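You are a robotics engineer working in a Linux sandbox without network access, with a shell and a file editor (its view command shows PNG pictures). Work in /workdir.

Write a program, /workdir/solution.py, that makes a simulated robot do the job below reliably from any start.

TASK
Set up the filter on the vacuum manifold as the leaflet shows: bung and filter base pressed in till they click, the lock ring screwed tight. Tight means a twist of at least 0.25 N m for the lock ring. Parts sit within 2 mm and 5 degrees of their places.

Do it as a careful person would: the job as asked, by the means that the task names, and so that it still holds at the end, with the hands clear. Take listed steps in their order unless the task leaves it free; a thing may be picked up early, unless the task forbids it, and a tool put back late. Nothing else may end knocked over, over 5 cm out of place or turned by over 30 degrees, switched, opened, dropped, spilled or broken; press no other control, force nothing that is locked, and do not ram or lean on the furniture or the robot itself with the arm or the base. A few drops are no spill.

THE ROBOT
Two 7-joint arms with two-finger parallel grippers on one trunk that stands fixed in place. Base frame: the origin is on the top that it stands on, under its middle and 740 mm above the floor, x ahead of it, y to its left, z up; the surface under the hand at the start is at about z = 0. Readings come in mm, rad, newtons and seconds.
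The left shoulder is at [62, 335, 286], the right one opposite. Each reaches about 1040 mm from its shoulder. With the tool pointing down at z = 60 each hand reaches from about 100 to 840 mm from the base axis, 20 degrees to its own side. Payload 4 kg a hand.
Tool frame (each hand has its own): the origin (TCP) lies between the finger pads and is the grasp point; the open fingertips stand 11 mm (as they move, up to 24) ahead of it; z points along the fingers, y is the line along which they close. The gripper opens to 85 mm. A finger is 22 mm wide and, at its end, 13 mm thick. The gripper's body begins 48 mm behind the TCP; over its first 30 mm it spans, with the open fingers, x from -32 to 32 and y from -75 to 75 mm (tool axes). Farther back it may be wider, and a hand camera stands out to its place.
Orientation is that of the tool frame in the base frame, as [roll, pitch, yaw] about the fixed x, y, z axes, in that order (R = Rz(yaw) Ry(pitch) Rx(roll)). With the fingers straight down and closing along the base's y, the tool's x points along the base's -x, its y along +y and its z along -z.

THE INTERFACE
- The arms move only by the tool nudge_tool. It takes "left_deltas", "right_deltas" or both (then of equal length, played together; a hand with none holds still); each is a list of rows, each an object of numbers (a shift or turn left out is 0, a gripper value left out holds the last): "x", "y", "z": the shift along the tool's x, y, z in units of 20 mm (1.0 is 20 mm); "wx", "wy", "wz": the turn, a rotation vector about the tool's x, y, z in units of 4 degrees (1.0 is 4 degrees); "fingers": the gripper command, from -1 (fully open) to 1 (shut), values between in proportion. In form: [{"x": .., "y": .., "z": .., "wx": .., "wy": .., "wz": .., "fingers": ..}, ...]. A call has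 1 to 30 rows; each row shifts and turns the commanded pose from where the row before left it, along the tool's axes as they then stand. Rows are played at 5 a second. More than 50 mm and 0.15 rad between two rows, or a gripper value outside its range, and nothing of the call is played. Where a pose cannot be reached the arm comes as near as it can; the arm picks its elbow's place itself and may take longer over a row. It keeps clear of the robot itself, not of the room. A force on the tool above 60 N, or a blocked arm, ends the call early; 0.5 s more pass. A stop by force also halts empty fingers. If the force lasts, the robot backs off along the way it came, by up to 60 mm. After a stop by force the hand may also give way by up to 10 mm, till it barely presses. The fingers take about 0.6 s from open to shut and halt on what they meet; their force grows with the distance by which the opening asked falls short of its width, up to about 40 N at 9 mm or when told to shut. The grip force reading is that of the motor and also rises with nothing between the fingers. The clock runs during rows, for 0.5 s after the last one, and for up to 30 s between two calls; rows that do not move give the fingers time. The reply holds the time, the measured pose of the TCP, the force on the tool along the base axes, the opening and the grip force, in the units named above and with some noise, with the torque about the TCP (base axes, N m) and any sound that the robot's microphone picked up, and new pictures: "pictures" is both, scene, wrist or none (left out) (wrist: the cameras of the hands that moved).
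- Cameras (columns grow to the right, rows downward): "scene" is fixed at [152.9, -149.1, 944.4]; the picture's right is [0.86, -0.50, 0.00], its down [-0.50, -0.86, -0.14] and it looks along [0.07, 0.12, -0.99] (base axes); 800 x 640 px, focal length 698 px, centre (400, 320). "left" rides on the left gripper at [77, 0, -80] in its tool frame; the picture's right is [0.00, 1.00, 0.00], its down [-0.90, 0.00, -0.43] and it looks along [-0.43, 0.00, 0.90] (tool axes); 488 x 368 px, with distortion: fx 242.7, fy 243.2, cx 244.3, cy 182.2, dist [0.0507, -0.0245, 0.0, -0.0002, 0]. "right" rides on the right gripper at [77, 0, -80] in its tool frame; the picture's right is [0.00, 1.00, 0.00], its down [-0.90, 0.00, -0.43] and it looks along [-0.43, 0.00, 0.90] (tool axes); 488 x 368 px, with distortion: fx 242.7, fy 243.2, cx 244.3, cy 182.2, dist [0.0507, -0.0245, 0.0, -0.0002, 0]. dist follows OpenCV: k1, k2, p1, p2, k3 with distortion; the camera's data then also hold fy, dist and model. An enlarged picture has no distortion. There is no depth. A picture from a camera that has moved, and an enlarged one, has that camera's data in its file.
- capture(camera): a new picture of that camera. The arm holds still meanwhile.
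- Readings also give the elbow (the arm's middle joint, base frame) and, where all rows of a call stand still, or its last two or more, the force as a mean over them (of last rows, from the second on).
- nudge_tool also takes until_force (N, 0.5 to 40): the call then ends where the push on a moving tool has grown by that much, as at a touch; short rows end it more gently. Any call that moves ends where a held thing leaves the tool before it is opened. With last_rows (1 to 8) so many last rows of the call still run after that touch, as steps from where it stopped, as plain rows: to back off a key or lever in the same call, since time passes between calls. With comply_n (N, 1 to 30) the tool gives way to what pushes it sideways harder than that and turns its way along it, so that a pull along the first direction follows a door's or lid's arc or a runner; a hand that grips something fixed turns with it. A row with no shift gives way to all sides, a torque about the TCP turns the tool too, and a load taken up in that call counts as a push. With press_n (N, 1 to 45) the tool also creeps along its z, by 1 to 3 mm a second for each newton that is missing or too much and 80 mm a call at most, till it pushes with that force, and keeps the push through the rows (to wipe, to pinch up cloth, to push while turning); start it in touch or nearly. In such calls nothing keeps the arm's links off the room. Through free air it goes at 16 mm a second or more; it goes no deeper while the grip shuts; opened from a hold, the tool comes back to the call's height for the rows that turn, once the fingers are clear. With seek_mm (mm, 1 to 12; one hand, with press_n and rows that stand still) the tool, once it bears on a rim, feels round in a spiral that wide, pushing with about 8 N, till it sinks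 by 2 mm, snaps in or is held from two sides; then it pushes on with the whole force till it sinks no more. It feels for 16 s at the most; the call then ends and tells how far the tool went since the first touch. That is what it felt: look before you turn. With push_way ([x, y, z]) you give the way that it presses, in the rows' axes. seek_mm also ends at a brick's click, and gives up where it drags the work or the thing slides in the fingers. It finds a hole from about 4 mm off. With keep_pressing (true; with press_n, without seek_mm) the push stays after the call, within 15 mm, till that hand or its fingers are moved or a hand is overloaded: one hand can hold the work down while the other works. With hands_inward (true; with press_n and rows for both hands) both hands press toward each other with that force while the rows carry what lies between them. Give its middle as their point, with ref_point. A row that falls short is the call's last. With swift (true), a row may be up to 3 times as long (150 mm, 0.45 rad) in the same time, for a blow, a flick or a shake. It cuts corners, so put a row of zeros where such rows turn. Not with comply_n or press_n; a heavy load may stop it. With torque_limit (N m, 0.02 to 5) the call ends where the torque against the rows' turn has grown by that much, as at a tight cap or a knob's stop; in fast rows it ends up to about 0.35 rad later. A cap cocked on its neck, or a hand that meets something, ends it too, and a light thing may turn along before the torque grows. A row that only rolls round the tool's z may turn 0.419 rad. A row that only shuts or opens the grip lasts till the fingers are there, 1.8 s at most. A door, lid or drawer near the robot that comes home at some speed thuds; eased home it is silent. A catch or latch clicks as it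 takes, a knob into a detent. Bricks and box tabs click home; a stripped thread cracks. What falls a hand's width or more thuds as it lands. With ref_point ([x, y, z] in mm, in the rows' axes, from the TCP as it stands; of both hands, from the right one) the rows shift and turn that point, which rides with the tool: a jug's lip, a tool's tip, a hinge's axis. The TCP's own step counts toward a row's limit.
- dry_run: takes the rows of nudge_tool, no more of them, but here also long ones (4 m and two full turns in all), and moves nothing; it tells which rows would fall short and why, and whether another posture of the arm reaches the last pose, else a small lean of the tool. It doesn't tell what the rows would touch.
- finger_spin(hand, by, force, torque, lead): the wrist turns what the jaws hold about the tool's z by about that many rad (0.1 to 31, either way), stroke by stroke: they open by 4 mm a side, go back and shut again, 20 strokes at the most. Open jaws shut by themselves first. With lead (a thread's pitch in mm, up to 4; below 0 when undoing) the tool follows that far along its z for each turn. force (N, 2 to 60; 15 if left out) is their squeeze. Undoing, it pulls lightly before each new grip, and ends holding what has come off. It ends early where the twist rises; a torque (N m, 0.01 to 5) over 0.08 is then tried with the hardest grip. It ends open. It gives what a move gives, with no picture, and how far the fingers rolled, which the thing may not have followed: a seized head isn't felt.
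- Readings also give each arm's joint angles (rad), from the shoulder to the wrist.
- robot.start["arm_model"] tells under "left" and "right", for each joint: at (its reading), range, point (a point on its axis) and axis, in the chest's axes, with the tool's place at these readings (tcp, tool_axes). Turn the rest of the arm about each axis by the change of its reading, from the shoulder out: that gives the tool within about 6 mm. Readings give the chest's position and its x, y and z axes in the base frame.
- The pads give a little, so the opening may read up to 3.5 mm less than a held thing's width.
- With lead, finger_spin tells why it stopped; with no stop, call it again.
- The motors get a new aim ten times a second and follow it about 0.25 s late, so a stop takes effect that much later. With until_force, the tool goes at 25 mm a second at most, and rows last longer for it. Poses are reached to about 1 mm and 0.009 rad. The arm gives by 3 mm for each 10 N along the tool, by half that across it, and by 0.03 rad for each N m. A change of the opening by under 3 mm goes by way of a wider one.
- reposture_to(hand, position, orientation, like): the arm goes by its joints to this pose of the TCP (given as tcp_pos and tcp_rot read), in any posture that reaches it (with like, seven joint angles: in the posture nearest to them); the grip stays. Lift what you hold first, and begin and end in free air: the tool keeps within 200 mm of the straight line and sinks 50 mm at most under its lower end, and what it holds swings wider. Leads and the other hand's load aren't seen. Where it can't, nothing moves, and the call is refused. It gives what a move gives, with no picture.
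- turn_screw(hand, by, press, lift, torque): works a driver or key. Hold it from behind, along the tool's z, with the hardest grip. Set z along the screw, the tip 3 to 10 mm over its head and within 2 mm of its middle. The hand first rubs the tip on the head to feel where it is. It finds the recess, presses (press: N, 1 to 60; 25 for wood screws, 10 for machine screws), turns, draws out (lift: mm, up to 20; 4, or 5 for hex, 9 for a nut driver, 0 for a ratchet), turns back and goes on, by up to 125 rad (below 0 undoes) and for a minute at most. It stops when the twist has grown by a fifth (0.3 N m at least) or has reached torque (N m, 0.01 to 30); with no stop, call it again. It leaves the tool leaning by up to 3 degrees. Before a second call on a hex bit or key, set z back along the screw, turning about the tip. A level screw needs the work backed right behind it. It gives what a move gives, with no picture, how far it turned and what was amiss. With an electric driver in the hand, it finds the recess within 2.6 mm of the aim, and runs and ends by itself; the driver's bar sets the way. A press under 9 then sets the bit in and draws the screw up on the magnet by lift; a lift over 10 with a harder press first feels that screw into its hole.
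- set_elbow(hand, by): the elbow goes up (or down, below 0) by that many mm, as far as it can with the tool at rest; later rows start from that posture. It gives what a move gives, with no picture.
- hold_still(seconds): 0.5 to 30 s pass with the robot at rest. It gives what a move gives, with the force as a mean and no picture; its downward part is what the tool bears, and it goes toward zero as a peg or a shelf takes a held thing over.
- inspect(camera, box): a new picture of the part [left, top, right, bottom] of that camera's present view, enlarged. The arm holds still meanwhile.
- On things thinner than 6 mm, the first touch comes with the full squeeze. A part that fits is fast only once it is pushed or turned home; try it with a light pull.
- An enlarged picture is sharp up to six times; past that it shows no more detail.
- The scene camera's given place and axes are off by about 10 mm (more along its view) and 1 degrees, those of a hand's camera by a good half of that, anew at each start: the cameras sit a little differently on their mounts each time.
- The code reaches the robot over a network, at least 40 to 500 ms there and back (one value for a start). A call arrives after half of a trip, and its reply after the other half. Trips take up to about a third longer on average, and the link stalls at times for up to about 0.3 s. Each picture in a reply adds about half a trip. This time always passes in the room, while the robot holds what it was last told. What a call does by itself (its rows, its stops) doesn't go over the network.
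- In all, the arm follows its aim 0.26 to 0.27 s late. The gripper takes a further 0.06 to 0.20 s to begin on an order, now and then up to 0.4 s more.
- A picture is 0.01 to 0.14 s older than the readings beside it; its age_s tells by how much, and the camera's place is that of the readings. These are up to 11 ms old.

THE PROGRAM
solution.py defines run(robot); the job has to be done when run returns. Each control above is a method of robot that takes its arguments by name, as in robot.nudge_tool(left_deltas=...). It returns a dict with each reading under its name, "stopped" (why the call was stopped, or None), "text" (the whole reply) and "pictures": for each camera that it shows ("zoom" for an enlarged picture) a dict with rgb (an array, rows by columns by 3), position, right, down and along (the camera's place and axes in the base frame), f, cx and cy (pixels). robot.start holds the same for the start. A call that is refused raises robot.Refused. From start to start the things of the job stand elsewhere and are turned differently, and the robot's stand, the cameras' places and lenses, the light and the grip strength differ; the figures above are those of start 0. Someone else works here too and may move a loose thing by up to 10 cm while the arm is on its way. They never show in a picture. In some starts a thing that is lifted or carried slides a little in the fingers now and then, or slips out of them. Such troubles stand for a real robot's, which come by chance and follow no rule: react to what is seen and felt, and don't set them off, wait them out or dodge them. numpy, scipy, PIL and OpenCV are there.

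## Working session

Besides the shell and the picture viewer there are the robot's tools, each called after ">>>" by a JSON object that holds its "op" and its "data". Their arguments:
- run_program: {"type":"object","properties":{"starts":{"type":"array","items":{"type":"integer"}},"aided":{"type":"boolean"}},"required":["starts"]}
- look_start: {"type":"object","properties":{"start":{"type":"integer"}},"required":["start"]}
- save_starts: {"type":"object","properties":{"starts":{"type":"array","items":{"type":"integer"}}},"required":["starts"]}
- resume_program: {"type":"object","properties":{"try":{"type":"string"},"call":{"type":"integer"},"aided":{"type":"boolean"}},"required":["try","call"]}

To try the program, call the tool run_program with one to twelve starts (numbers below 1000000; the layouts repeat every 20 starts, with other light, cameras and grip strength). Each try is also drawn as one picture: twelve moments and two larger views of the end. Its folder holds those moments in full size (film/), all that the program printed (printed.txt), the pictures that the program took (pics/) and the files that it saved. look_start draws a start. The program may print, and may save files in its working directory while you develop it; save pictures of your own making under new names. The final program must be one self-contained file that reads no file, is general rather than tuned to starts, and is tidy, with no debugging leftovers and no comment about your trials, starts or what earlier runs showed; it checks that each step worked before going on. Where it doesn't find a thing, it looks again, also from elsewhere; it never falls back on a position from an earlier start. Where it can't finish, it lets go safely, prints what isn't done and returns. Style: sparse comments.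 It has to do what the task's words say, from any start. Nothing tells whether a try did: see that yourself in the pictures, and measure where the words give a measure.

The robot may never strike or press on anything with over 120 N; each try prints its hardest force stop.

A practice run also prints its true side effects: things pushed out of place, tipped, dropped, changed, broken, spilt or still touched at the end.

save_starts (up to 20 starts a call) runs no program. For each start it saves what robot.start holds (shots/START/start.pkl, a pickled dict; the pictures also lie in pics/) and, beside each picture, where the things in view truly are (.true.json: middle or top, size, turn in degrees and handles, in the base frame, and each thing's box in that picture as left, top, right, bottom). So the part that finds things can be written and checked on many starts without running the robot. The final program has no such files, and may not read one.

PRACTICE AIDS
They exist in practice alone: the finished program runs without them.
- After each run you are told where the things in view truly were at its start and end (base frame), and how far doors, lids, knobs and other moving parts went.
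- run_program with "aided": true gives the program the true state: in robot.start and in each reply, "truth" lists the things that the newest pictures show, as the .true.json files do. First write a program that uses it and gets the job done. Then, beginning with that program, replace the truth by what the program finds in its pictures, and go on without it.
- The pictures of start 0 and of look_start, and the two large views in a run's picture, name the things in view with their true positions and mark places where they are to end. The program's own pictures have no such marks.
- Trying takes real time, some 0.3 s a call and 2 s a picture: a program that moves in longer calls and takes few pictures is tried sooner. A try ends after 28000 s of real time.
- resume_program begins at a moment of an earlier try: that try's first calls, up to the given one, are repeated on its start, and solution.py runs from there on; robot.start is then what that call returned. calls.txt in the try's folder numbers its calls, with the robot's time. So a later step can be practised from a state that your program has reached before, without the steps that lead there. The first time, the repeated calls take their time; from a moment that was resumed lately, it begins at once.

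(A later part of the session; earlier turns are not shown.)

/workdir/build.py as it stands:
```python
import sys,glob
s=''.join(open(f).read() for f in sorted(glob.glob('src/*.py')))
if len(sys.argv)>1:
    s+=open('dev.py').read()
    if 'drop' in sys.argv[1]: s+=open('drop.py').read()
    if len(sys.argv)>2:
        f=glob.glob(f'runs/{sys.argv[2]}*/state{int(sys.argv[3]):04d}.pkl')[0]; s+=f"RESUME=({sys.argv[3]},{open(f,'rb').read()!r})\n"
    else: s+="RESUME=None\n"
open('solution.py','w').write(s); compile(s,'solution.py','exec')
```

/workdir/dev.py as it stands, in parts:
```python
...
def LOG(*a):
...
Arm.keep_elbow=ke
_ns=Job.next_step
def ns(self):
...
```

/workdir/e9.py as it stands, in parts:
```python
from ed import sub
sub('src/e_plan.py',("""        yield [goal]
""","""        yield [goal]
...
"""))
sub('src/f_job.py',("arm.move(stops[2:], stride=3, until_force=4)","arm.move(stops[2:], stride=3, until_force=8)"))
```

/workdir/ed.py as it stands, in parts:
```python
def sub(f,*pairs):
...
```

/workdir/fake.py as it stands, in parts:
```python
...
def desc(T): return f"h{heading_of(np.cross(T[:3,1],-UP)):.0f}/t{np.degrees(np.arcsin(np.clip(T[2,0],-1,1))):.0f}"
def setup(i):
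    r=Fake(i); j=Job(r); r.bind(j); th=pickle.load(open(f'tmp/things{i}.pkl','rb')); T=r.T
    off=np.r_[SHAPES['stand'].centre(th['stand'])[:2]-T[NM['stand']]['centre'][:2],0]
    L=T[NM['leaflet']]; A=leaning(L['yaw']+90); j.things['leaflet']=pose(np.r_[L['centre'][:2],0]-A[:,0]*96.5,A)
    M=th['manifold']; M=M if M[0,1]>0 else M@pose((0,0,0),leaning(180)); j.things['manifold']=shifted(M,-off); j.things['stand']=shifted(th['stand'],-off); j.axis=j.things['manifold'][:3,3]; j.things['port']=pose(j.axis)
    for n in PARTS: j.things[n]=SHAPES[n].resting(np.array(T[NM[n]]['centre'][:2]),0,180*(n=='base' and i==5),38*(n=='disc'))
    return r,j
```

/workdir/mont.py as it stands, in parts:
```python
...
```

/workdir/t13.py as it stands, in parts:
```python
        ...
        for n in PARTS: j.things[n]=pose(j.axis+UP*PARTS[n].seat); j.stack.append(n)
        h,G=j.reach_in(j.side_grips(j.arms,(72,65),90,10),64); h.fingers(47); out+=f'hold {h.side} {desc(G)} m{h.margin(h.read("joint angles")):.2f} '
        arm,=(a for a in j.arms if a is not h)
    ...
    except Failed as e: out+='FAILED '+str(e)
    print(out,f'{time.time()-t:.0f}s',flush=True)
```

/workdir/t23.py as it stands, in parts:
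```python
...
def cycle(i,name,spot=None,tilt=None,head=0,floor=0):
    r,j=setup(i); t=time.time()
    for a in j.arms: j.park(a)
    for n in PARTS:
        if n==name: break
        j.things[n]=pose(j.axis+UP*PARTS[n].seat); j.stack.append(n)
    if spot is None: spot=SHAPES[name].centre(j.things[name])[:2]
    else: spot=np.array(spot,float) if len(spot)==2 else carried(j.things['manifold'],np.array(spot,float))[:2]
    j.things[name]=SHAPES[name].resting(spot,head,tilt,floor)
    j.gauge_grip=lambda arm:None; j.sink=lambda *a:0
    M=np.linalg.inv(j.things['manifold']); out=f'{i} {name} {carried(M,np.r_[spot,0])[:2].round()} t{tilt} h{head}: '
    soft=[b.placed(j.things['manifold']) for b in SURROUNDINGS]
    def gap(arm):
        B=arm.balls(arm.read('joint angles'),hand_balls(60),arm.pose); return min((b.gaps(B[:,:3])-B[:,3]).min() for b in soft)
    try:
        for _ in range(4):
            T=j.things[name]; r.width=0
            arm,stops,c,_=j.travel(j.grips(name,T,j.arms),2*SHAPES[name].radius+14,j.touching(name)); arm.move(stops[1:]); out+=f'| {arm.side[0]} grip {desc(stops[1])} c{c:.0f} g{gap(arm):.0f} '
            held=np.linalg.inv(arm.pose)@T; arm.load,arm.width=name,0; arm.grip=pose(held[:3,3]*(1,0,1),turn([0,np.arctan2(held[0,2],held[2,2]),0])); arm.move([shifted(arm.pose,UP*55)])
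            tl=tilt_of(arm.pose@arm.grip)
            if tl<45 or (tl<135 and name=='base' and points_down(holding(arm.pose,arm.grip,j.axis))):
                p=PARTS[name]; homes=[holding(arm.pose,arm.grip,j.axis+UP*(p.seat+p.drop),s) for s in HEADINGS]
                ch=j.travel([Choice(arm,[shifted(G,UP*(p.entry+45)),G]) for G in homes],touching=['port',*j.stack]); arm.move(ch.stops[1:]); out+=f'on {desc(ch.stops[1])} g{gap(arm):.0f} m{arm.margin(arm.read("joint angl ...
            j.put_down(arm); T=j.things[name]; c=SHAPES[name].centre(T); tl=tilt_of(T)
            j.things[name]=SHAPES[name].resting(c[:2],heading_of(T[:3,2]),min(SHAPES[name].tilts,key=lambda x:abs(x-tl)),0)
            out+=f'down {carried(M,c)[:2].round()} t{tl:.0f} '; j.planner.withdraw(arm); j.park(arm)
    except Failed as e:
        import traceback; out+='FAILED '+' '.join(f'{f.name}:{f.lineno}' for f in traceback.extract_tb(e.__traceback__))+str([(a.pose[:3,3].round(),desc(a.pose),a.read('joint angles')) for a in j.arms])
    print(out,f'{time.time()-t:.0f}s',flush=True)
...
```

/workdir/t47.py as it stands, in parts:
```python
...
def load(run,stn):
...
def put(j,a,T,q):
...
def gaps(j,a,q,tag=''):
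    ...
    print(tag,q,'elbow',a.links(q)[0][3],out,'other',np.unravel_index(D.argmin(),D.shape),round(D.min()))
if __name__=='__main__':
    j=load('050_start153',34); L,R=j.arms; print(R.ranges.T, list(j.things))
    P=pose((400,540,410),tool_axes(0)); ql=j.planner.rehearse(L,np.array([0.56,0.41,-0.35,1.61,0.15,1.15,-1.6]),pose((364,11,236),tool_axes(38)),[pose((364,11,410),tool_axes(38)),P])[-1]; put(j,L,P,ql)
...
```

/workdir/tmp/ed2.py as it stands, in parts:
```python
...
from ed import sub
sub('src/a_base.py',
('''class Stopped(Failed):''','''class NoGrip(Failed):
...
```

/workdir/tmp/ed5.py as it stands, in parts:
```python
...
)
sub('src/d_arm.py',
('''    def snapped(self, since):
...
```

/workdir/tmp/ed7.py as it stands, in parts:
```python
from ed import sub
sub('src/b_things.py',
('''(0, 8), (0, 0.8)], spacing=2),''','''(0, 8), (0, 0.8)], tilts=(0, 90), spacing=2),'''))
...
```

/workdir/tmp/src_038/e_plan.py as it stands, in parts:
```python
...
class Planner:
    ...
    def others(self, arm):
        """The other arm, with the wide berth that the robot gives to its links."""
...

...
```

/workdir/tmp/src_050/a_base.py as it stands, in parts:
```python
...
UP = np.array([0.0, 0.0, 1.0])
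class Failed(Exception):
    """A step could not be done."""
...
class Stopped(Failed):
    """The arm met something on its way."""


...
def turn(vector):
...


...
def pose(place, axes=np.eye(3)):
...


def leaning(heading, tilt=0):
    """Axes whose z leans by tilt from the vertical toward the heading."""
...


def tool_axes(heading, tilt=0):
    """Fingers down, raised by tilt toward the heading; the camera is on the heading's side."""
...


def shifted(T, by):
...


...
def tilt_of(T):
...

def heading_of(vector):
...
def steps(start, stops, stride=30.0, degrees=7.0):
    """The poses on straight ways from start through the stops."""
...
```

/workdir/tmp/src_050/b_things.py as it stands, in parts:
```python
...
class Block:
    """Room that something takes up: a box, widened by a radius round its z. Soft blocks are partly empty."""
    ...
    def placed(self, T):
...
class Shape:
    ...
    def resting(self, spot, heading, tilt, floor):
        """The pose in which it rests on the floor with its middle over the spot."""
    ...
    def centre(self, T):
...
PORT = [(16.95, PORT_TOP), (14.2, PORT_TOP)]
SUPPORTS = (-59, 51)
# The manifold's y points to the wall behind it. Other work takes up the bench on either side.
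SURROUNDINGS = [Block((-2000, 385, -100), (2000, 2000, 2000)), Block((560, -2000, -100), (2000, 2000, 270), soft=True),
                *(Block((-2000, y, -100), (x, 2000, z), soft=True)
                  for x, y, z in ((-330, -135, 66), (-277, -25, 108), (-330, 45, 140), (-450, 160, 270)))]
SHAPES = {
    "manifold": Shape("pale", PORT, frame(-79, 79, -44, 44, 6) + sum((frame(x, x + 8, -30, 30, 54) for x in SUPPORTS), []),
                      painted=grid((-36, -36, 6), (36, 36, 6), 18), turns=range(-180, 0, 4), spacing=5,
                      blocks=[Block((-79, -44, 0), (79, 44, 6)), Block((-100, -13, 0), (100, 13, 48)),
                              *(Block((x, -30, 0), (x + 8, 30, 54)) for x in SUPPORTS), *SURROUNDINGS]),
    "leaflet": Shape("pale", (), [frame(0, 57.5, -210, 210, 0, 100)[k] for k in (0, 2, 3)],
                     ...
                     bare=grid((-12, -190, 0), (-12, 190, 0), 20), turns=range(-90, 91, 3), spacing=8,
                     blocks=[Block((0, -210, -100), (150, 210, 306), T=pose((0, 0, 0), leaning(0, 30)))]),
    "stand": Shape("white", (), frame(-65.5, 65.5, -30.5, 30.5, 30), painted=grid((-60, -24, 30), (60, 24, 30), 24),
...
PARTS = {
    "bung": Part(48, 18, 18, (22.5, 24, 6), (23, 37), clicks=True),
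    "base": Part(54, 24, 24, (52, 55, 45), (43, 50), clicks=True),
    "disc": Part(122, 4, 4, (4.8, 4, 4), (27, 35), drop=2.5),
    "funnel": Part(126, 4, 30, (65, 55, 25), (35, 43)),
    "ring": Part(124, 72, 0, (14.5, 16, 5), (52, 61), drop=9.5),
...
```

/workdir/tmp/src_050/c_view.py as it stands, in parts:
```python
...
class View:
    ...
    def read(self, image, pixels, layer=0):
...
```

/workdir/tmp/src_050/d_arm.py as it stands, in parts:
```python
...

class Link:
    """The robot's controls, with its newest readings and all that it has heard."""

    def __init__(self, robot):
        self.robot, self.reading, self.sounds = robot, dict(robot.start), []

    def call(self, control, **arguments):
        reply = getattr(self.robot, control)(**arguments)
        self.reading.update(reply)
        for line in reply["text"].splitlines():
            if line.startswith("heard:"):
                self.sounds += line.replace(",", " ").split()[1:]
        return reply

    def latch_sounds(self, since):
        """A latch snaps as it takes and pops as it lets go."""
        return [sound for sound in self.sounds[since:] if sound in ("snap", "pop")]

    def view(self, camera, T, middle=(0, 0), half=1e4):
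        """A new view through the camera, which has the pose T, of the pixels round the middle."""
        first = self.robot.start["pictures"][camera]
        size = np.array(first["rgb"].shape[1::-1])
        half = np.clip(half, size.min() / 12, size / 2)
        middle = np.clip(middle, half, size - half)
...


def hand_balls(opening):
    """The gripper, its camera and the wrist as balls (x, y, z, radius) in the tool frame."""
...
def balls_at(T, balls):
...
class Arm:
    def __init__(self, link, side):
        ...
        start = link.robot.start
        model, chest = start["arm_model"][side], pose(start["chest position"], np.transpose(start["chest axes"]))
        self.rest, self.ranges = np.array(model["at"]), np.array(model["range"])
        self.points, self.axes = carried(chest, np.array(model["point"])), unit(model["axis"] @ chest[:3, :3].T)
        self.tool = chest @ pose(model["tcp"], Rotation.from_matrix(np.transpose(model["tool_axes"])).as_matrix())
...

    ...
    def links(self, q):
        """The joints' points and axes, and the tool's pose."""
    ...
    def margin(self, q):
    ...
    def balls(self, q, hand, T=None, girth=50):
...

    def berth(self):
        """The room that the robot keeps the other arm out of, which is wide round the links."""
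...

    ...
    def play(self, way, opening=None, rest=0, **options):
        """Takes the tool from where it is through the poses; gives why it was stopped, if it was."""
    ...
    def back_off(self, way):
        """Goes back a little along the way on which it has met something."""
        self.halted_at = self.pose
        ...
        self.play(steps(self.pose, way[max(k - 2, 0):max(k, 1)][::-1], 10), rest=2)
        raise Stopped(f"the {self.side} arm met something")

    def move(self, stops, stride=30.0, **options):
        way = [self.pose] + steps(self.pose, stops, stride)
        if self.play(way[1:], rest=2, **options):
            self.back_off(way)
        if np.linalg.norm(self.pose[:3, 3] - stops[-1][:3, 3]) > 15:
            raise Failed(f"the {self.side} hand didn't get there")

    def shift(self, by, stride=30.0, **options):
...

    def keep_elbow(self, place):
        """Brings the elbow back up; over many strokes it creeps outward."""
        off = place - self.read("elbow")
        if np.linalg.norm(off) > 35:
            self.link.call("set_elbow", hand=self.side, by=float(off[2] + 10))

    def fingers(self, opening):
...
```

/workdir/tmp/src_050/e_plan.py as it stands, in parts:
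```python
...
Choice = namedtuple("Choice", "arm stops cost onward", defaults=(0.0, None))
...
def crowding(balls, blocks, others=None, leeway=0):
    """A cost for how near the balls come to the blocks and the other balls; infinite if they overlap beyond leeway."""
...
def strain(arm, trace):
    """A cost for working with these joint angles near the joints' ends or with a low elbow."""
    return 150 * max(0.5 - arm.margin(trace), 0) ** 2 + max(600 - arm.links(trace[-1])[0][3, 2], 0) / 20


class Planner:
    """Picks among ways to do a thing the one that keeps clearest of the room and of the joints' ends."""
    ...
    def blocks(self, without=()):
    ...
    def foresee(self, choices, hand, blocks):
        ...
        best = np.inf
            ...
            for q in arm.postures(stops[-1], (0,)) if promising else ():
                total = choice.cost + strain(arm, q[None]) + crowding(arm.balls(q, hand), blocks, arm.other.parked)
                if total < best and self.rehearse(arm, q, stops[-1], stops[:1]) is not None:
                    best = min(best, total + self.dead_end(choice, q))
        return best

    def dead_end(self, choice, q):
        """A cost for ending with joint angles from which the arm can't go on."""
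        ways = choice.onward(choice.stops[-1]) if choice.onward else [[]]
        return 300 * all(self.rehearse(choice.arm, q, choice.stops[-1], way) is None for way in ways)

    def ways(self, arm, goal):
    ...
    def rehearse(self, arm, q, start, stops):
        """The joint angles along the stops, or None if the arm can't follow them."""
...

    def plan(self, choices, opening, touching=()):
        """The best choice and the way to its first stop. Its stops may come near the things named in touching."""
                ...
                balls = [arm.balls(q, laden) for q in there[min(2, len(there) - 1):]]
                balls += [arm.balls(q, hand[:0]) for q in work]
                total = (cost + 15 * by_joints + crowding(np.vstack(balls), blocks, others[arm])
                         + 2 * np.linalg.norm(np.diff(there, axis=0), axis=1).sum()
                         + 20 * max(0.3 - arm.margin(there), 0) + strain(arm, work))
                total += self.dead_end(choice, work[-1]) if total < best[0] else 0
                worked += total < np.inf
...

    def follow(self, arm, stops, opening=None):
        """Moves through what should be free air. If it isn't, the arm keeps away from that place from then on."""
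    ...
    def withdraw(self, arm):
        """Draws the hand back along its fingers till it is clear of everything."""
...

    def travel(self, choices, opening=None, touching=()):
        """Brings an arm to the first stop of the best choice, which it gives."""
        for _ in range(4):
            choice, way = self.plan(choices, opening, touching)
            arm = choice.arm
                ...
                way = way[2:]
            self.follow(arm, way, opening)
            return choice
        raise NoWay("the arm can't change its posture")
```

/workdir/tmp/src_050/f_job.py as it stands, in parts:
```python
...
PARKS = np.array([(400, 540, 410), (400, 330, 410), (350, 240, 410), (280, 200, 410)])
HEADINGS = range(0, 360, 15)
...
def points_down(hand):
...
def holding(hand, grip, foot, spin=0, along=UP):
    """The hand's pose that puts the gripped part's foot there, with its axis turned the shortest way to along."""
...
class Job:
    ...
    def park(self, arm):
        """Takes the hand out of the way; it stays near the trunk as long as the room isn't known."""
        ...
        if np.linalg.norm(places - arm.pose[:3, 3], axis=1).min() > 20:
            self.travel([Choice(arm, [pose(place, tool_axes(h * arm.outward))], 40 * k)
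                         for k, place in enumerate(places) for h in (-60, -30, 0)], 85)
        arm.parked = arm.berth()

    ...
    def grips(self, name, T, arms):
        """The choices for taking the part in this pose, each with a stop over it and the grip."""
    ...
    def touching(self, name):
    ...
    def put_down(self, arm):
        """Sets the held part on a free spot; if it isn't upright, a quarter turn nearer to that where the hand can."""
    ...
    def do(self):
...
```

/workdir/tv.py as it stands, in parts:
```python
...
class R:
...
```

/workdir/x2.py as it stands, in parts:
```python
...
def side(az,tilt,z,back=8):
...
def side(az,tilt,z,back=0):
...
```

```bash
cd /workdir && cat > t49.py <<'E'
from fake import *
import fake
def cycle(i,name,spot=None,tilt=None,head=0,floor=0,jit=0):
    r,j=setup(i); t=time.time(); rng=np.random.default_rng(jit)
    if jit:
        off=np.r_[rng.normal(0,4,2),0]
        for n in j.things: j.things[n]=shifted(j.things[n],off)
        j.axis=j.axis+off
    for a in j.arms: j.park(a)
    for n in PARTS:
        if n==name: break
        j.things[n]=pose(j.axis+UP*PARTS[n].seat); j.stack.append(n)
    if spot is None: spot=SHAPES[name].centre(j.things[name])[:2]
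    j.things[name]=SHAPES[name].resting(np.array(spot,float),head,tilt,floor)
    j.gauge_grip=lambda arm:None; j.sink=lambda *a:0
    out=f'{i} {name} t{tilt} h{head}: '
    wall=SURROUNDINGS[0].placed(j.things['manifold']); leaf=SHAPES['leaflet'].blocks[0].placed(j.things['leaflet'])
    def st(a):
        q=a.read('joint angles'); B=a.balls(q,np.zeros((0,4))); return f"[q4 {q[3]:.2f} z {B[4,2]:.0f} wall {(wall.gaps(B[:,:3])-50).min():.0f} leaf {(leaf.gaps(B[:,:3])-50).min():.0f} m {a.margin(q):.2f}]"
    lg=j.let_go
    def let_go(arm,push=0):
        nonlocal out
        out+=f'down {arm.pose[:2,3].round()} {desc(arm.pose)} {st(arm)} '; lg(arm,push)
    j.let_go=let_go
    try:
        for _ in range(4):
            T=j.things[name]; r.width=0
            arm,stops,c,_=j.travel(j.grips(name,T,j.arms),2*SHAPES[name].radius+14,j.touching(name)); arm.move(stops[1:]); out+=f'\n   | {arm.side[0]} grip {desc(stops[1])} c{c:.0f} {st(arm)} '
            held=np.linalg.inv(arm.pose)@T; arm.load,arm.width=name,0; arm.grip=pose(held[:3,3]*(1,0,1),turn([0,np.arctan2(held[0,2],held[2,2]),0])); arm.move([shifted(arm.pose,UP*55)])
            tl=tilt_of(arm.pose@arm.grip)
            if tl<45 or (tl<135 and name=='base' and points_down(holding(arm.pose,arm.grip,j.axis))):
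                p=PARTS[name]; homes=[holding(arm.pose,arm.grip,j.axis+UP*(p.seat+p.drop),s) for s in HEADINGS]
                ch=j.travel([Choice(arm,[shifted(G,UP*(p.entry+45)),G]) for G in homes],touching=['port',*j.stack]); arm.move(ch.stops[1:]); out+=f'on {desc(ch.stops[1])} {st(arm)}'; break
            j.put_down(arm); T=j.things[name]; c=SHAPES[name].centre(T); tl=tilt_of(T)
            j.things[name]=SHAPES[name].resting(c[:2],heading_of(T[:3,2]),min(SHAPES[name].tilts,key=lambda x:abs(x-tl)),0)
            j.planner.withdraw(arm); j.park(arm)
    except Failed as e:
        import traceback; out+='FAILED '+' '.join(f'{f.name}:{f.lineno}' for f in traceback.extract_tb(e.__traceback__))+str([(a.pose[:3,3].round(),desc(a.pose),a.read('joint angles')) for a in j.arms])
    print(out,f'{time.time()-t:.0f}s',flush=True)
if __name__=='__main__':
    for c in eval(sys.argv[1]): cycle(*c)
E
OMP_NUM_THREADS=1 python3 t49.py "[(5,'base',None,180)]" & OMP_NUM_THREADS=1 python3 t13.py 0 3 5 9 13 18; wait
```

```text
0 port [353. -34.] hold right h116/t72 m0.48 screw h-110/t58 gap 7 m0.43 click right h98/t60 10s
3 port [350.  69.] hold right h116/t72 m0.41 screw h-110/t58 gap 7 m0.48 click left h-98/t60 13s
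5 port [295.  86.] hold left h-110/t72 m0.38 screw h122/t52 gap 10 m0.10 click left h-134/t60 13s
5 base t180 h0: 
   | r grip h150/t-30 c0 [q4 2.15 z 609 wall 233 leaf 223 m 0.38] down [403. 238.] h150/t60 [q4 0.30 z 283 wall 105 leaf 8 m 0.26] 
   | r grip h150/t-30 c0 [q4 0.74 z 422 wall 238 leaf 196 m 0.64] on h-180/t60 [q4 0.88 z 376 wall 44 leaf 38 m 0.27] 39s
9 port [347. -23.] hold right h110/t72 m0.48 screw h-98/t58 gap 7 m0.23 click right h98/t60 11s
13 port [347.  70.] hold right h116/t72 m0.24 screw h-104/t58 gap 7 m0.38 click left h-98/t60 12s
18 port [352.  71.] hold right h116/t72 m0.39 screw h-110/t58 gap 7 m0.48 click left h-98/t60 6s
```

```bash
cd /workdir && cat > e10.py <<'E'
from ed import sub
sub('src/d_arm.py',
("""        self.rest, self.ranges = np.array(model["at"]), np.array(model["range"])
""","""        self.rest, self.ranges = np.array(model["at"]), np.array(model["range"], float)
        self.ranges[3, 0] = LEAST_BEND
"""),
("""class Link:
""","""# With a straighter elbow (rad) the arm's model can't tell what is in reach.
LEAST_BEND = 0.3


class Link:
"""),
("""        if self.play(way[1:], rest=2, **options):
            self.back_off(way)
        if np.linalg.norm(self.pose[:3, 3] - stops[-1][:3, 3]) > 15:
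            raise Failed(f"the {self.side} hand didn't get there")
""","""        if self.play(way[1:], rest=2, **options) or np.linalg.norm((self.pose - stops[-1])[:3, 3]) > 15:
            self.back_off(way)
"""),
("""        raise Stopped(f"the {self.side} arm met something")""","""        raise Stopped(f"the {self.side} arm was stopped on its way")"""),
('''"""Goes back a little along the way on which it has met something."""''','''"""Goes back a little along the way on which it was stopped."""'''),
)
sub('src/a_base.py',('"""The arm met something on its way."""','"""The arm met something on its way, or came to the end of its reach."""'))
sub('src/e_plan.py',
("""    return 150 * max(0.5 - arm.margin(trace), 0) ** 2 + max(600 - arm.links(trace[-1])[0][3, 2], 0) / 20
""","""    elbow = arm.links(trace[-1])[0][3, 2]
    return 150 * max(0.5 - arm.margin(trace), 0) ** 2 + np.interp(elbow, (250, 450, 600), (400, 8, 0))
"""),
('''        """A cost for ending with joint angles from which the arm can't go on."""
        ways = choice.onward(choice.stops[-1]) if choice.onward else [[]]
        return 300 * all(self.rehearse(choice.arm, q, choice.stops[-1], way) is None for way in ways)
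''','''        """A cost for ending with joint angles from which the arm can't go on, or only with much strain."""
        cost = 300 if choice.onward else 0
        for way in choice.onward(choice.stops[-1]) if choice.onward else ():
            trace = self.rehearse(choice.arm, q, choice.stops[-1], way)
            cost = cost if trace is None else min(cost, max(strain(choice.arm, trace[-1:]) - 25, 0))
            if not cost:
                break
        return cost
'''),
)
E
python3 e10.py
OMP_NUM_THREADS=1 python3 t49.py "[(5,'base',None,180),(5,'base',None,180,0,0,1)]" & OMP_NUM_THREADS=1 python3 t13.py 0 3 5 9 13 18; wait
```

```text
0 port [353. -34.] hold right h116/t72 m0.30 screw h-110/t58 gap 7 m0.43 click right h104/t60 12s
3 port [350.  69.] hold right h116/t72 m0.36 screw h-110/t58 gap 7 m0.48 click left h-98/t60 9s
5 port [295.  86.] hold left h-110/t72 m0.36 screw h122/t52 gap 10 m0.10 click left h-134/t60 12s
9 port [347. -23.] hold right h110/t72 m0.20 screw h-98/t58 gap 7 m0.23 click right h104/t60 14s
13 port [347.  70.] hold right h116/t72 m0.24 screw h-104/t58 gap 7 m0.37 click left h-104/t60 14s
18 port [352.  71.] hold right h116/t72 m0.35 screw h-110/t58 gap 7 m0.48 click left h-98/t60 9s
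5 base t180 h0: 
   | r grip h150/t-30 c0 [q4 2.15 z 609 wall 233 leaf 223 m 0.38] down [438.  97.] h60/t60 [q4 2.26 z 477 wall 39 leaf 26 m 0.27] 
   | l grip h-120/t45 c0 [q4 1.64 z 502 wall 304 leaf 243 m 0.75] on h-135/t-45 [q4 1.96 z 612 wall 336 leaf 235 m 0.57] 98s
5 base t180 h0: 
   | r grip h150/t-30 c0 [q4 2.14 z 608 wall 232 leaf 225 m 0.39] down [338. 297.] h60/t60 [q4 1.92 z 502 wall 231 leaf 203 m 0.61] 
   | l grip h-120/t45 c0 [q4 1.86 z 531 wall 515 leaf 433 m 0.44] on h-135/t-45 [q4 1.97 z 598 wall 336 leaf 235 m 0.57] 106s
```

```bash
cd /workdir && cat > e11.py <<'E'
from ed import sub
sub('src/e_plan.py',
("""    elbow = arm.links(trace[-1])[0][3, 2]
    return 150 * max(0.5 - arm.margin(trace), 0) ** 2 + np.interp(elbow, (250, 450, 600), (400, 8, 0))
""","""    return 150 * max(0.5 - arm.margin(trace), 0) ** 2 + max(600 - arm.links(trace[-1])[0][3, 2], 0) / 20
"""),
('''        """A cost for ending with joint angles from which the arm can't go on, or only with much strain."""
        cost = 300 if choice.onward else 0
        for way in choice.onward(choice.stops[-1]) if choice.onward else ():
            trace = self.rehearse(choice.arm, q, choice.stops[-1], way)
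            cost = cost if trace is None else min(cost, max(strain(choice.arm, trace[-1:]) - 25, 0))
            if not cost:
                break
        return cost
''','''        """A cost for ending with joint angles from which the arm can't go on freely."""
        arm, end = choice.arm, choice.stops[-1]
        traces = (self.rehearse(arm, q, end, way) for way in choice.onward(end))
        return 300 * all(trace is None or crowding(arm.limbs(trace[-1]), self.blocks()) > 30 for trace in traces)
'''),
("""                    best = min(best, total + self.dead_end(choice, q))""","""                    best = min(best, total + (self.dead_end(choice, q) if choice.onward else 0))"""),
("""self.dead_end(choice, work[-1]) if total < best[0] else 0""","""self.dead_end(choice, work[-1]) if choice.onward and total < best[0] else 0"""),
("""                balls += [arm.balls(q, hand[:0]) for q in work]""","""                balls += [arm.limbs(q) for q in work]"""),
)
sub('src/d_arm.py',
("""    def berth(self):""","""    def limbs(self, q):
        return self.balls(q, np.zeros((0, 4)))

    def berth(self):"""))
sub('src/b_things.py',
("""                     blocks=[Block((0, -210, -100), (150, 210, 306), T=pose((0, 0, 0), leaning(0, 30)))]),""",
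"""                     blocks=[Block((0, -210, -100), (150, 210, 306), T=LEAFLET_SLOPE),
                             Block((0, -210, 300), (60, 210, 330), 30, LEAFLET_SLOPE, soft=True)]),"""),
("""SUPPORTS = (-59, 51)
""","""SUPPORTS = (-59, 51)
LEAFLET_SLOPE = pose((0, 0, 0), leaning(0, 30))
"""))
E
python3 e11.py
OMP_NUM_THREADS=1 python3 t49.py "[(5,'base',None,180),(5,'base',None,180,0,0,1)]" & OMP_NUM_THREADS=1 python3 t13.py 0 3 5 9 13 18; wait
```

```text
0 port [353. -34.] hold right h116/t72 m0.48 screw h-110/t58 gap 7 m0.43 click right h98/t60 11s
3 port [350.  69.] hold right h116/t72 m0.41 screw h-92/t58 gap 7 m0.21 click left h-98/t60 9s
5 port [295.  86.] hold left h-110/t72 m0.38 screw h122/t52 gap 10 m0.10 click left h-134/t60 12s
9 port [347. -23.] hold right h110/t72 m0.48 screw h-98/t58 gap 7 m0.23 click right h98/t60 13s
13 port [347.  70.] hold right h116/t72 m0.24 screw h-104/t58 gap 7 m0.38 click left h-98/t60 13s
18 port [352.  71.] hold right h116/t72 m0.39 screw h-104/t58 gap 7 m0.39 click left h-98/t60 14s
5 base t180 h0: 
   | r grip h150/t-30 c0 [q4 2.15 z 609 wall 233 leaf 223 m 0.38] down [362. 297.] h120/t60 [q4 1.26 z 414 wall 88 leaf 52 m 0.86] 
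   | l grip h-60/t0 c200 [q4 2.35 z 650 wall 457 leaf 377 m 0.18] down [380. 319.] h-90/t0 [q4 2.25 z 645 wall 438 leaf 367 m 0.28] 
   | l grip h90/t-30 c0 [q4 2.17 z 606 wall 552 leaf 459 m 0.36] on h75/t60 [q4 1.51 z 521 wall 196 leaf 81 m 0.27] 252s
5 base t180 h0: 
   | r grip h150/t-30 c0 [q4 2.14 z 608 wall 231 leaf 224 m 0.39] down [338. 297.] h60/t60 [q4 1.92 z 502 wall 232 leaf 204 m 0.61] 
   | l grip h-120/t45 c0 [q4 1.86 z 531 wall 515 leaf 433 m 0.44] on h-135/t-45 [q4 1.97 z 598 wall 336 leaf 235 m 0.57] 101s
```

```bash
cd /workdir && cp tmp/src_050/b_things.py src/b_things.py && cat > e12.py <<'E'
from ed import sub
sub('src/d_arm.py',
("""    def limbs(self, q):
        return self.balls(q, np.zeros((0, 4)))
""",'''    def limbs(self, q):
        """The arm without its hand, and with room for the bulge of its elbow."""
        balls = self.balls(q, np.zeros((0, 4)))
        balls[4, 3] += 30
        return balls
'''))
sub('src/e_plan.py',
("""                total = choice.cost + strain(arm, q[None]) + crowding(arm.balls(q, hand), blocks, arm.other.parked)
""","""                balls = np.vstack([arm.limbs(q), balls_at(stops[-1], hand)])
                total = choice.cost + strain(arm, q[None]) + crowding(balls, blocks, arm.other.parked)
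"""))
E
python3 e12.py
OMP_NUM_THREADS=1 python3 t49.py "[(5,'base',None,180),(5,'base',None,180,0,0,1)]" & OMP_NUM_THREADS=1 python3 t13.py 0 3 5 9 13 18;  OMP_NUM_THREADS=1 python3 t49.py "[(5,'base',None,180,0,0,2)]"; wait
```

```text
0 port [353. -34.] hold right h116/t72 m0.48 screw h-110/t58 gap 7 m0.43 click right h98/t60 12s
3 port [350.  69.] hold right h116/t72 m0.41 screw h-110/t58 gap 7 m0.48 click left h-98/t60 12s
5 port [295.  86.] hold left h-110/t72 m0.38 screw h122/t52 gap 10 m0.10 click left h-134/t60 12s
9 port [347. -23.] hold right h110/t72 m0.48 screw h-98/t58 gap 7 m0.23 click right h98/t60 12s
13 port [347.  70.] hold right h116/t72 m0.24 screw h-104/t58 gap 7 m0.38 click left h-98/t60 12s
18 port [352.  71.] hold right h116/t72 m0.39 screw h-110/t58 gap 7 m0.48 click left h-98/t60 14s
5 base t180 h0: 
   | r grip h150/t-30 c0 [q4 2.15 z 609 wall 233 leaf 223 m 0.38] down [438.  97.] h60/t60 [q4 2.26 z 477 wall 39 leaf 26 m 0.27] 
   | l grip h-120/t45 c0 [q4 1.64 z 502 wall 304 leaf 243 m 0.75] on h-135/t-45 [q4 1.96 z 612 wall 336 leaf 235 m 0.57] 124s
5 base t180 h0: 
   | r grip h150/t-30 c0 [q4 2.14 z 608 wall 232 leaf 225 m 0.39] down [338. 297.] h60/t60 [q4 1.92 z 502 wall 231 leaf 203 m 0.61] 
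   | l grip h-120/t45 c0 [q4 1.86 z 531 wall 515 leaf 433 m 0.44] on h-135/t-45 [q4 1.97 z 598 wall 336 leaf 235 m 0.57] 119s
5 base t180 h0: 
   | r grip h150/t-30 c0 [q4 2.16 z 609 wall 235 leaf 224 m 0.37] down [382. 297.] h120/t60 [q4 1.19 z 410 wall 93 leaf 43 m 0.89] 
   | l grip h-60/t0 c200 [q4 2.29 z 645 wall 445 leaf 368 m 0.24] down [380. 319.] h-90/t0 [q4 2.25 z 645 wall 440 leaf 369 m 0.28] 
   | l grip h90/t-30 c0 [q4 2.17 z 606 wall 554 leaf 460 m 0.36] on h75/t60 [q4 1.50 z 520 wall 196 leaf 81 m 0.28] 268s
```

```bash
cd /workdir && cat > t50.py <<'E'
import t49
from t49 import *
import tv
P=tv.Planner; _plan=P.plan
def plan(self,choices,opening,touching=()):
    r=_plan(self,choices,opening,touching)
    if len(choices[0].stops)==2 and choices[0].arm.load:
        hand=hand_balls(47); blocks=self.blocks()
        rows=[]
        for c in choices:
            if c.cost<380:
                cr=crowding(np.vstack([balls_at(T,hand) for T in steps(c.stops[0],c.stops,15)]),blocks,c.arm.other.berth(),leeway=5)
                rows.append((c.cost+cr,c,cr))
        for t,c,cr in sorted(rows,key=lambda r:r[0])[:14]:
            try: _plan(self,[c],opening,touching); ok='ok'
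            except NoWay: ok='noway'
            print('   ',c.stops[1][:2,3].round(),desc(c.stops[1]),f'cost {c.cost:.0f} crowd {cr:.0f}',ok,'<==' if c is r[0] else '',flush=True)
        sys.exit()
    return r
P.plan=plan
cycle(5,'base',None,180,0,0,int(sys.argv[1]))
E
OMP_NUM_THREADS=1 python3 t50.py 0 > tmp/o0 & OMP_NUM_THREADS=1 python3 t50.py 2; wait; echo; cat tmp/o0
```

```text
    [380. 296.] h90/t60 cost 25 crowd 48 noway 
    [457. 182.] h-30/t60 cost 94 crowd 52 noway 
    [ 156. -120.] h0/t60 cost 108 crowd 39 noway 
    [438.  97.] h60/t60 cost 138 crowd 93 ok 
    [382. 297.] h120/t60 cost 227 crowd 50 ok <==
    [378. 297.] h60/t60 cost 231 crowd 63 ok 
    [417. 238.] h30/t60 cost 245 crowd 86 noway 
    [377. 298.] h30/t60 cost 293 crowd 60 noway 
    [456. 180.] h0/t60 cost 357 crowd inf noway 
    [457. 178.] h30/t60 cost 217 crowd inf noway 
    [460. 176.] h90/t60 cost 178 crowd inf noway 
    [462. 177.] h120/t60 cost 61 crowd inf noway 
    [ 164. -120.] h-180/t60 cost 64 crowd inf noway 
    [ 163. -118.] h-150/t60 cost 232 crowd inf noway 

    [ 156. -120.] h0/t60 cost 108 crowd 37 noway 
    [457. 182.] h-30/t60 cost 98 crowd 51 noway 
    [438.  97.] h60/t60 cost 122 crowd 86 ok <==
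    [397.  38.] h30/t60 cost 81 crowd 131 noway 
    [362. 297.] h120/t60 cost 241 crowd 27 ok 
    [358. 297.] h60/t60 cost 235 crowd 67 ok 
    [357. 298.] h30/t60 cost 253 crowd 67 noway 
    [360. 296.] h90/t60 cost 36 crowd 539 noway 
    [400. 236.] h90/t60 cost 82 crowd 650 noway 
    [397. 238.] h30/t60 cost 228 crowd 684 noway 
    [456. 180.] h0/t60 cost 335 crowd inf noway 
    [457. 178.] h30/t60 cost 217 crowd inf noway 
    [460. 176.] h90/t60 cost 153 crowd inf noway 
    [462. 177.] h120/t60 cost 59 crowd inf noway 
```

```bash
cd /workdir && cat > e13.py <<'E'
from ed import sub
sub('src/e_plan.py',
("def plan(self, choices, opening, touching=()):","def plan(self, choices, opening, touching=(), leeway=0):"),
("crowding(np.vstack(balls), blocks, others[arm])\n","crowding(np.vstack(balls), blocks, others[arm], leeway)\n"),
("def travel(self, choices, opening=None, touching=()):","def travel(self, choices, opening=None, touching=(), leeway=0):"),
("choice, way = self.plan(choices, opening, touching)","choice, way = self.plan(choices, opening, touching, leeway)"),
("""            self.follow(arm, way, opening)
            return choice
""","""            self.follow(arm, way, opening)
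            # The arm picks its elbow's place itself, not always as rehearsed.
            if crowding(arm.limbs(arm.read("joint angles")), self.blocks()) == np.inf:
                arm.raise_elbow(80)
            return choice
"""))
sub('src/d_arm.py',
('''    def keep_elbow(self, place):
        """Brings the elbow back up; over many strokes it creeps outward."""
        off = place - self.read("elbow")
        if np.linalg.norm(off) > 35:
            self.link.call("set_elbow", hand=self.side, by=float(off[2] + 10))
''','''    def raise_elbow(self, by):
        self.link.call("set_elbow", hand=self.side, by=float(by))

    def keep_elbow(self, place):
        """Brings the elbow back up; over many strokes it creeps outward."""
        off = place - self.read("elbow")
        if np.linalg.norm(off) > 35:
            self.raise_elbow(off[2] + 10)
'''))
sub('src/f_job.py',
("""            self.travel([Choice(arm, [pose(place, tool_axes(h * arm.outward))], 40 * k)
                         for k, place in enumerate(places) for h in (-60, -30, 0)], 85)
""","""            choices = [Choice(arm, [pose(place, tool_axes(h * arm.outward))], 40 * k)
                       for k, place in enumerate(places) for h in (-60, -30, 0)]
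            try:
                self.travel(choices, 85)
            except NoWay:
                # From too tight a place, the least tight way out has to do.
                self.travel(choices, 85, leeway=70)
"""))
sub('dev.py',("_ns=Job.next_step","""_re=Arm.raise_elbow
def re_(self,by):
    a=self.read('elbow'); q=self.read('joint angles'); _re(self,by); LOG('   raise_elbow',self.side,round(by),a,'->',self.read('elbow'),q,self.read('joint angles'))
Arm.raise_elbow=re_
_fo=Planner.follow
def fo(self,arm,stops,opening=None):
    tr=self.rehearse(arm,arm.read('joint angles'),arm.pose,stops); _fo(self,arm,stops,opening)
    if tr is not None:
        d=np.linalg.norm(arm.links(tr[-1])[0][3]-arm.read('elbow'))
        if d>60: LOG(f'   ELBOW off by {d:.0f}',arm.read('elbow'),arm.read('joint angles'),'rehearsed',tr[-1],f'least q2 {abs(tr[:,1]).min():.2f}')
Planner.follow=fo
_ns=Job.next_step"""))
E
python3 e13.py
cat > t51.py <<'E'
from t47 import *
j=load('050_start153',34); L,R=j.arms
put(j,L,pose((396.4,540.7,411.2),tool_axes(0)),[-0.422, 0.199, 0.187, 1.304, -0.04, 1.646, 0.597])
put(j,R,pose((184,156,247.6),tool_axes(60)),[-1.281, -0.714, -2.033, 1.358, -0.628, 1.445, 0.271])
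choices=[Choice(R,[pose(place,tool_axes(h*R.outward))],40*k) for k,place in enumerate(PARKS*(1,-1,1)) for h in (-60,-30,0)]
t=time.time(); c,way=j.planner.plan(choices,85,leeway=70); print(c.stops[0][:3,3],[w.pose[:3,3] if isinstance(w,Posture) else w[:3,3] for w in way],time.time()-t)
for q in j.planner.rehearse(R,R.read('joint angles'),R.pose,way)[::3]: gaps(j,R,q)
E
OMP_NUM_THREADS=1 python3 t51.py; grep -n "Trouble" -B0 runs/050_*/printed.txt
```

```text
[ 400. -540.  410.] [array([ 400., -540.,  410.])] 1.4290759563446045
 [-1.28 -0.71 -2.03  1.36 -0.63  1.45  0.27] elbow [-33.9  -66.32 600.01] [(3, 5, -48)] other (np.int64(34), np.int64(0)) 37
 [-1.23 -0.55 -1.94  1.57 -0.52  1.38  0.38] elbow [ -29.18 -121.53  640.3 ] [(3, 6, 8)] other (np.int64(34), np.int64(1)) 116
 [-1.18 -0.39 -1.83  1.72 -0.39  1.33  0.47] elbow [ -15.64 -183.43  672.96] [] other (np.int64(34), np.int64(1)) 200
 [-1.07 -0.19 -1.68  1.82 -0.2   1.31  0.49] elbow [   7.8  -260.78  697.63] [] other (np.int64(34), np.int64(1)) 286
 [-0.71 -0.15 -1.1   1.85 -0.14  1.36  0.69] elbow [   1.6  -291.61  700.73] [] other (np.int64(34), np.int64(1)) 373
 [-0.75 -0.16 -0.83  1.82 -0.12  1.43  0.98] elbow [   3.74 -288.47  700.68] [] other (np.int64(34), np.int64(2)) 461
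 [-0.82 -0.08 -0.68  1.73 -0.05  1.47  1.19] elbow [  28.93 -307.01  704.76] [] other (np.int64(0), np.int64(0)) 516
 [-0.89  0.04 -0.59  1.58  0.02  1.53  1.34] elbow [  62.9  -343.98  706.32] [] other (np.int64(0), np.int64(0)) 522
 [-0.93  0.19 -0.54  1.37  0.1   1.61  1.45] elbow [ 100.04 -394.61  699.67] [] other (np.int64(0), np.int64(0)) 532
runs/050_start142/printed.txt:1:Trouble: the bung isn't where it seemed to be.
--
runs/050_start143/printed.txt:1:Trouble: the base isn't where it seemed to be.
--
runs/050_start145/printed.txt:1:Trouble: the right arm met something.
runs/050_start145/printed.txt:2:Trouble: the right hand didn't get there.
runs/050_start145/printed.txt:3:Trouble: there is no free way for the hand.
runs/050_start145/printed.txt:4:Trouble: there is no free way for the hand.
runs/050_start145/printed.txt:5:Trouble: there is no free way for the hand.
runs/050_start145/printed.txt:6:Trouble: there is no free way for the hand.
runs/050_start145/printed.txt:7:Trouble: there is no free way for the hand.
--
runs/050_start149/printed.txt:1:Trouble: the disc slipped out of the fingers.
runs/050_start149/printed.txt:2:Trouble: the funnel isn't where it seemed to be.
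runs/050_start149/printed.txt:3:Trouble: the ring slipped out of the fingers.
--
runs/050_start153/printed.txt:1:Trouble: there is no free way for the hand.
runs/050_start153/printed.txt:2:Trouble: there is no free way for the hand.
runs/050_start153/printed.txt:3:Trouble: there is no free way for the hand.
runs/050_start153/printed.txt:4:Trouble: there is no free way for the hand.
runs/050_start153/printed.txt:5:Trouble: there is no free way for the hand.
--
runs/050_start157/printed.txt:1:Trouble: the disc slipped out of the fingers.
runs/050_start157/printed.txt:2:Trouble: the funnel isn't where it seemed to be.
```

```bash
cd /workdir && for r in 142 143 149 157; do echo == $r; grep -n -B9 "FAILED in take" runs/050_start$r/log.txt | cut -c1-170 | grep -v shift; done
```

```text
== 142
76-[32 124s cpu75] take bung
77-[32 124s cpu80]   plan left [253. -13.  78.] h-15 t0 way [78] from q [-0.17  0.2   0.51  1.32 -0.1   1.64  0.66] 5.3s
78-[32 124s cpu82]   plan left [253. -13. 250.] h-15 t0 way [410, 250] from q [-0.17  0.2   0.51  1.32 -0.1   1.64  0.66] 1.6s
79-[34 157s cpu82]    fit bung 0.75 [251.35 -12.02  15.  ] moved [-1.23  0.81  0.  ] tilt 0.0 
80-[34 157s cpu84]    search bung 0.76 [251.38 -12.    15.  ] tilt 0 1.4s 
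81-[34 157s cpu84]    fit base 0.85 [ 269.53 -149.82   36.  ] moved [-3.34  0.53  0.  ] tilt 0.0 
82-[34 157s cpu84]    fit ring 0.75 [176.22  73.2   10.5 ] moved [-0.41  2.26  0.  ] tilt 0.0 
83-[34 157s cpu84]   noticed ['bung', 'base', 'ring']
84-[34 157s cpu86]   plan left [251. -12.  78.] h-30 t-0 way [78] from q [ 0.75  0.28 -0.39  1.74  0.12  1.14 -0.92] 1.8s
85:[36 164s cpu89] FAILED in take the bung isn't where it seemed to be
== 143
122-[66 226s cpu104]   plan left [ 275. -204.  120.] h-15 t-0 way [409, 120] from q [-0.68  0.21 -0.17  1.29  0.03  1.64  0.52] 4.5s
123-[66 226s cpu107]   plan left [ 275. -204.  250.] h-15 t0 way [409, 250] from q [-0.68  0.21 -0.17  1.29  0.03  1.64  0.52] 2.7s
124-[68 247s cpu107]    fit stand 0.81 [348.9  -87.91  -0.  ] moved [-0.25 -1.79 -0.  ] tilt 0.0 
125-[68 247s cpu107]    fit base 0.82 [ 276.53 -208.85   36.  ] moved [ 1.52 -4.62  0.  ] tilt 0.0 
126-[68 247s cpu109]    search base 0.82 [ 276.52 -208.84   36.  ] tilt 0 1.4s 
127-[68 247s cpu110]    search base 0.23 [ 315.52 -123.33   66.  ] tilt 0 1.5s 
128-[68 247s cpu110]    fit disc 0.82 [314.22 -91.14  42.  ] moved [ 0.24 -2.42  0.  ] tilt 0.0 
129-[68 247s cpu110]   noticed ['stand', 'base', 'disc']
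130-[68 247s cpu112]   plan left [ 277. -209.  120.] h0 t-0 way [120] from q [ 0.89  0.78 -0.69  1.04  0.47  1.46 -1.21] 2.0s
131:[70 256s cpu115] FAILED in take the base isn't where it seemed to be
== 149
248-[155 478s cpu169]    fit ring 0.84 [201.92 -26.39  10.5 ] moved [1.92 1.62 0.  ] tilt 0.0 
249-[155 478s cpu169]   noticed ['stand', 'funnel', 'ring']
250-[155 478s cpu169] take funnel
251-[155 478s cpu173]   plan right [340. 195. 133.] h75 t-0 way [409, 133] from q [-0.62  0.21 -0.09  1.3   0.02  1.64  0.54] 4.0s
252-[155 478s cpu176]   plan right [340. 195. 250.] h75 t0 way [409, 250] from q [-0.62  0.21 -0.09  1.3   0.02  1.64  0.54] 3.3s
253-[157 500s cpu177]    fit funnel 0.69 [335.89 193.06  42.5 ] moved [-3.81 -1.5   0.  ] tilt 0.0 
254-[157 500s cpu179]    search funnel 0.70 [335.87 193.05  42.5 ] tilt 0 2.0s 
255-[157 500s cpu180]   noticed ['funnel']
256-[157 500s cpu182]   plan right [336. 193. 133.] h75 t0 way [133] from q [ 0.82  0.81 -0.66  0.95  0.46  1.5  -0.03] 2.0s
257:[159 509s cpu186] FAILED in take the funnel isn't where it seemed to be
--
324-[201 639s cpu225]    fit ring 0.83 [199.74 -28.29  10.5 ] moved [-2.19 -1.92  0.  ] tilt 0.0 
325-[201 639s cpu226]    search ring 0.83 [199.74 -28.29  10.5 ] tilt 0 1.1s 
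326-[201 639s cpu226]   noticed ['ring']
327-[201 639s cpu228]   plan left [200. -28.  69.] h-45 t-0 way [69] from q [ 0.68  0.3  -0.65  1.76  0.2   1.14 -0.87] 2.5s
328-[203 647s cpu229]    fit ring 0.72 [199.99 -28.03  10.5 ] moved [ 0.25  0.26 -0.  ] tilt 0.0 
329-[203 647s cpu229]    fit freely ring 0.63 [199.86 -27.9   10.19] moved [-0.13  0.13 -0.31] tilt 0.6 
330-[208 656s cpu229]   fingers left 0 -> 57.0 23.7 at [199.8 -29.1  34.1] F [-0.04  0.05  0.15] 0.0s
331-[210 660s cpu229]    ! ['stopped in row 4 (left hand): the held thing left the tool; the commanded pose is now the measured one']
332-[211 662s cpu229]   fingers left 69 -> 69.3 0.1 at [199.5 -28.5  90.7] F [-0.2   0.07 -0.03] 0.0s
333:[211 662s cpu229] FAILED in take the ring slipped out of the fingers
== 157
177-[107 302s cpu121]    fit disc 0.81 [ 379.52 -123.03   42.  ] moved [-1.53 -0.06  0.  ] tilt 0.0 
178-[107 302s cpu122]    search disc 0.82 [ 379.53 -122.76   42.  ] tilt 0 1.2s 
179-[107 302s cpu122]   noticed ['stand', 'disc']
180-[107 302s cpu124]   plan right [ 380. -123.   94.] h15 t-0 way [94] from q [-0.09  0.36 -0.88  1.76  0.3   1.16 -0.88] 1.9s
181-[109 308s cpu124]    fit disc 0.77 [ 378.91 -123.05   42.  ] moved [-0.62 -0.28  0.  ] tilt 0.0 
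182-[109 308s cpu125]    fit freely disc 0.60 [ 379.31 -122.97   41.91] moved [ 0.4   0.07 -0.09] tilt 20.5 
183-[114 316s cpu125]   fingers right 0 -> 30.7 42.0 at [ 379.1 -123.    63.2] F [-0.07  0.08  0.09] 0.0s
184-[116 319s cpu125]    ! ['stopped in row 4 (right hand): the held thing left the tool; the commanded pose is now the measured one']
185-[117 321s cpu125]   fingers right 43 -> 42.9 0.0 at [ 378.3 -124.   117.7] F [0.07 0.16 0.  ] 0.0s
186:[117 321s cpu125] FAILED in take the disc slipped out of the fingers
--
249-[156 414s cpu157]   noticed ['stand', 'funnel', 'ring']
250-[156 414s cpu157] take funnel
251-[156 414s cpu162]   plan left [413. 216. 133.] h-15 t-0 way [133] from q [-1.14  0.3  -0.85  1.28  0.22  1.66  0.34] 4.4s
252-[156 414s cpu163]   plan left [413. 216. 250.] h-15 t0 way [410, 250] from q [-1.14  0.3  -0.85  1.28  0.22  1.66  0.34] 0.7s
253-[158 430s cpu163]    fit funnel 0.74 [412.68 216.63  42.5 ] moved [-0.01  0.29 -0.  ] tilt 0.0 
254-[158 430s cpu165]    search funnel 0.74 [412.69 216.63  42.5 ] tilt 0 2.1s 
255-[158 430s cpu167]    search funnel 0.24 [381.71 120.65  48.5 ] tilt 180 1.6s 
256-[158 430s cpu167]   noticed ['funnel']
257-[158 430s cpu169]   plan left [413. 217. 133.] h-30 t0 way [133] from q [-0.44  0.36 -1.    1.79  0.33  1.17 -0.4 ] 2.2s
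258:[160 438s cpu173] FAILED in take the funnel isn't where it seemed to be
```

```bash
cd /workdir && python3 build.py && (python3 -m pyflakes solution.py 2>&1 | head); python3 - <<'E'
import re,ast,collections
s=open('solution.py').read(); t=ast.parse(s)
names=collections.Counter(re.findall(r'[A-Za-z_]\w*',s))
defs=set()
for n in ast.walk(t):
    if isinstance(n,(ast.FunctionDef,ast.ClassDef)): defs.add(n.name)
    if isinstance(n,ast.Name) and isinstance(n.ctx,ast.Store): defs.add(n.id)
    if isinstance(n,ast.Attribute) and isinstance(n.ctx,ast.Store): defs.add(n.attr)
    if isinstance(n,ast.arg): defs.add(n.arg)
print([d for d in defs if names[d]<2])
for i,l in enumerate(s.splitlines(),1):
    if len(l)>120: print(i,len(l),l.strip()[:150])
E
```

```text
python3.13: No module named pyflakes
['run']
142 121 def __init__(self, paint, profile=(), edges=(), painted=(), bare=(), blocks=(), tilts=(0,), turns=(0,), spacing=2.5):
190 125 faces += [out[lit][::2] * (r + s * (r1 - r)) + UP * (z + s * (z1 - z)) for s in (np.arange(rings) + 0.5) / rings]
214 123 "manifold": Shape("pale", PORT, frame(-79, 79, -44, 44, 6) + sum((frame(x, x + 8, -30, 30, 54) for x in SUPPORTS), []),
297 123 mat_cool, mat_light = (np.median(cool[mat]), np.median(green[mat])) if mat.mean() > 0.03 else (MAT_COOL, MAT_LIGHT)
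352 122 """Moves the shape onto the picture's edges, as far as leeway along and about axes allows; gives (score, pose)."""
461 131 sides += [(0, half + 13, tip - 42, 14), (0, 49 + opening / 7, -42, 15), (0, 25, -45, 19), (0, 40, -72, 23), (57, 26, -152, 30)]
528 130 return np.arctan2(s * M[1, 2], s * M[0, 2]), s * np.arccos(M[2, 2].clip(-1, 1)), np.arctan2(s * M[2, 1], -s * M[2, 0])
542 128 return np.vstack([np.pad(limbs, ((0, 0), (0, 1)), constant_values=girth), balls_at(modelled if T is None else T, hand)])
624 124 return self.link.view(self.side, self.camera, seen[:2] * scale + (self.lens["cx"], self.lens["cy"]), radius * scale)
911 131 found = [fit for there, floor in self.places(name, spots) for fit in view.search(shape, there, [floor], tilts)]
922 121 view = self.link.view("scene", shifted(camera_of(self.link.robot.start["pictures"]["scene"]), -self.scene_error))
956 123 self.travel([Choice(arm, [pose(port, tool_axes(ahead + swing + more)) @ pose(-np.array(place))], abs(more))
979 123 """Sets the cameras' mount errors so that all lines of sight meet in the port; gives it and how far each misses."""
1000 121 @ pose((8 * np.sign(lean), 0, -20)), 2 * abs(lean)) for h in HEADINGS for lean in (0, 25, -25, 45)]
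1017 126 return [Choice(arm, [shifted(G, tip[:, 2] / tip[2, 2] * (over - G[2, 3])), G], cost, to_stack if tilt < 135 else None)
1044 121 return self.travel(self.grips(name, self.things[name], arms), SHAPES[name].gape, self.touching(name))[:2]
1088 126 later = self.planner.foresee(self.grips(name, shifted(T, SHOVE * way), self.arms), hand_balls(shape.gape), blocks)
1192 122 self.travel([Choice(arm, [shifted(G, UP * (part.entry + 45)), G]) for G in homes], touching=["port", *self.stack])
1206 121 push = self.sink(arm, home[2, 3] - 1.5 - 3 * part.clicks, lambda: 8 if part.clicks and short() < 15 else 3.5)
1308 121 arm.move([self.screwed(begin, angle_between(begin, arm.pose) * k) for k in (0.75, 0.5, 0.25, 0)], opening=66)
1321 122 binding = arm.play([self.screwed(arm.pose, a) for a in np.linspace(0, STROKE, 19)[1:]], torque_limit=0.18)
1349 125 """The base's click jolts the bung loose. Pinches its head and presses it in again, if need be after easing it up."""
```

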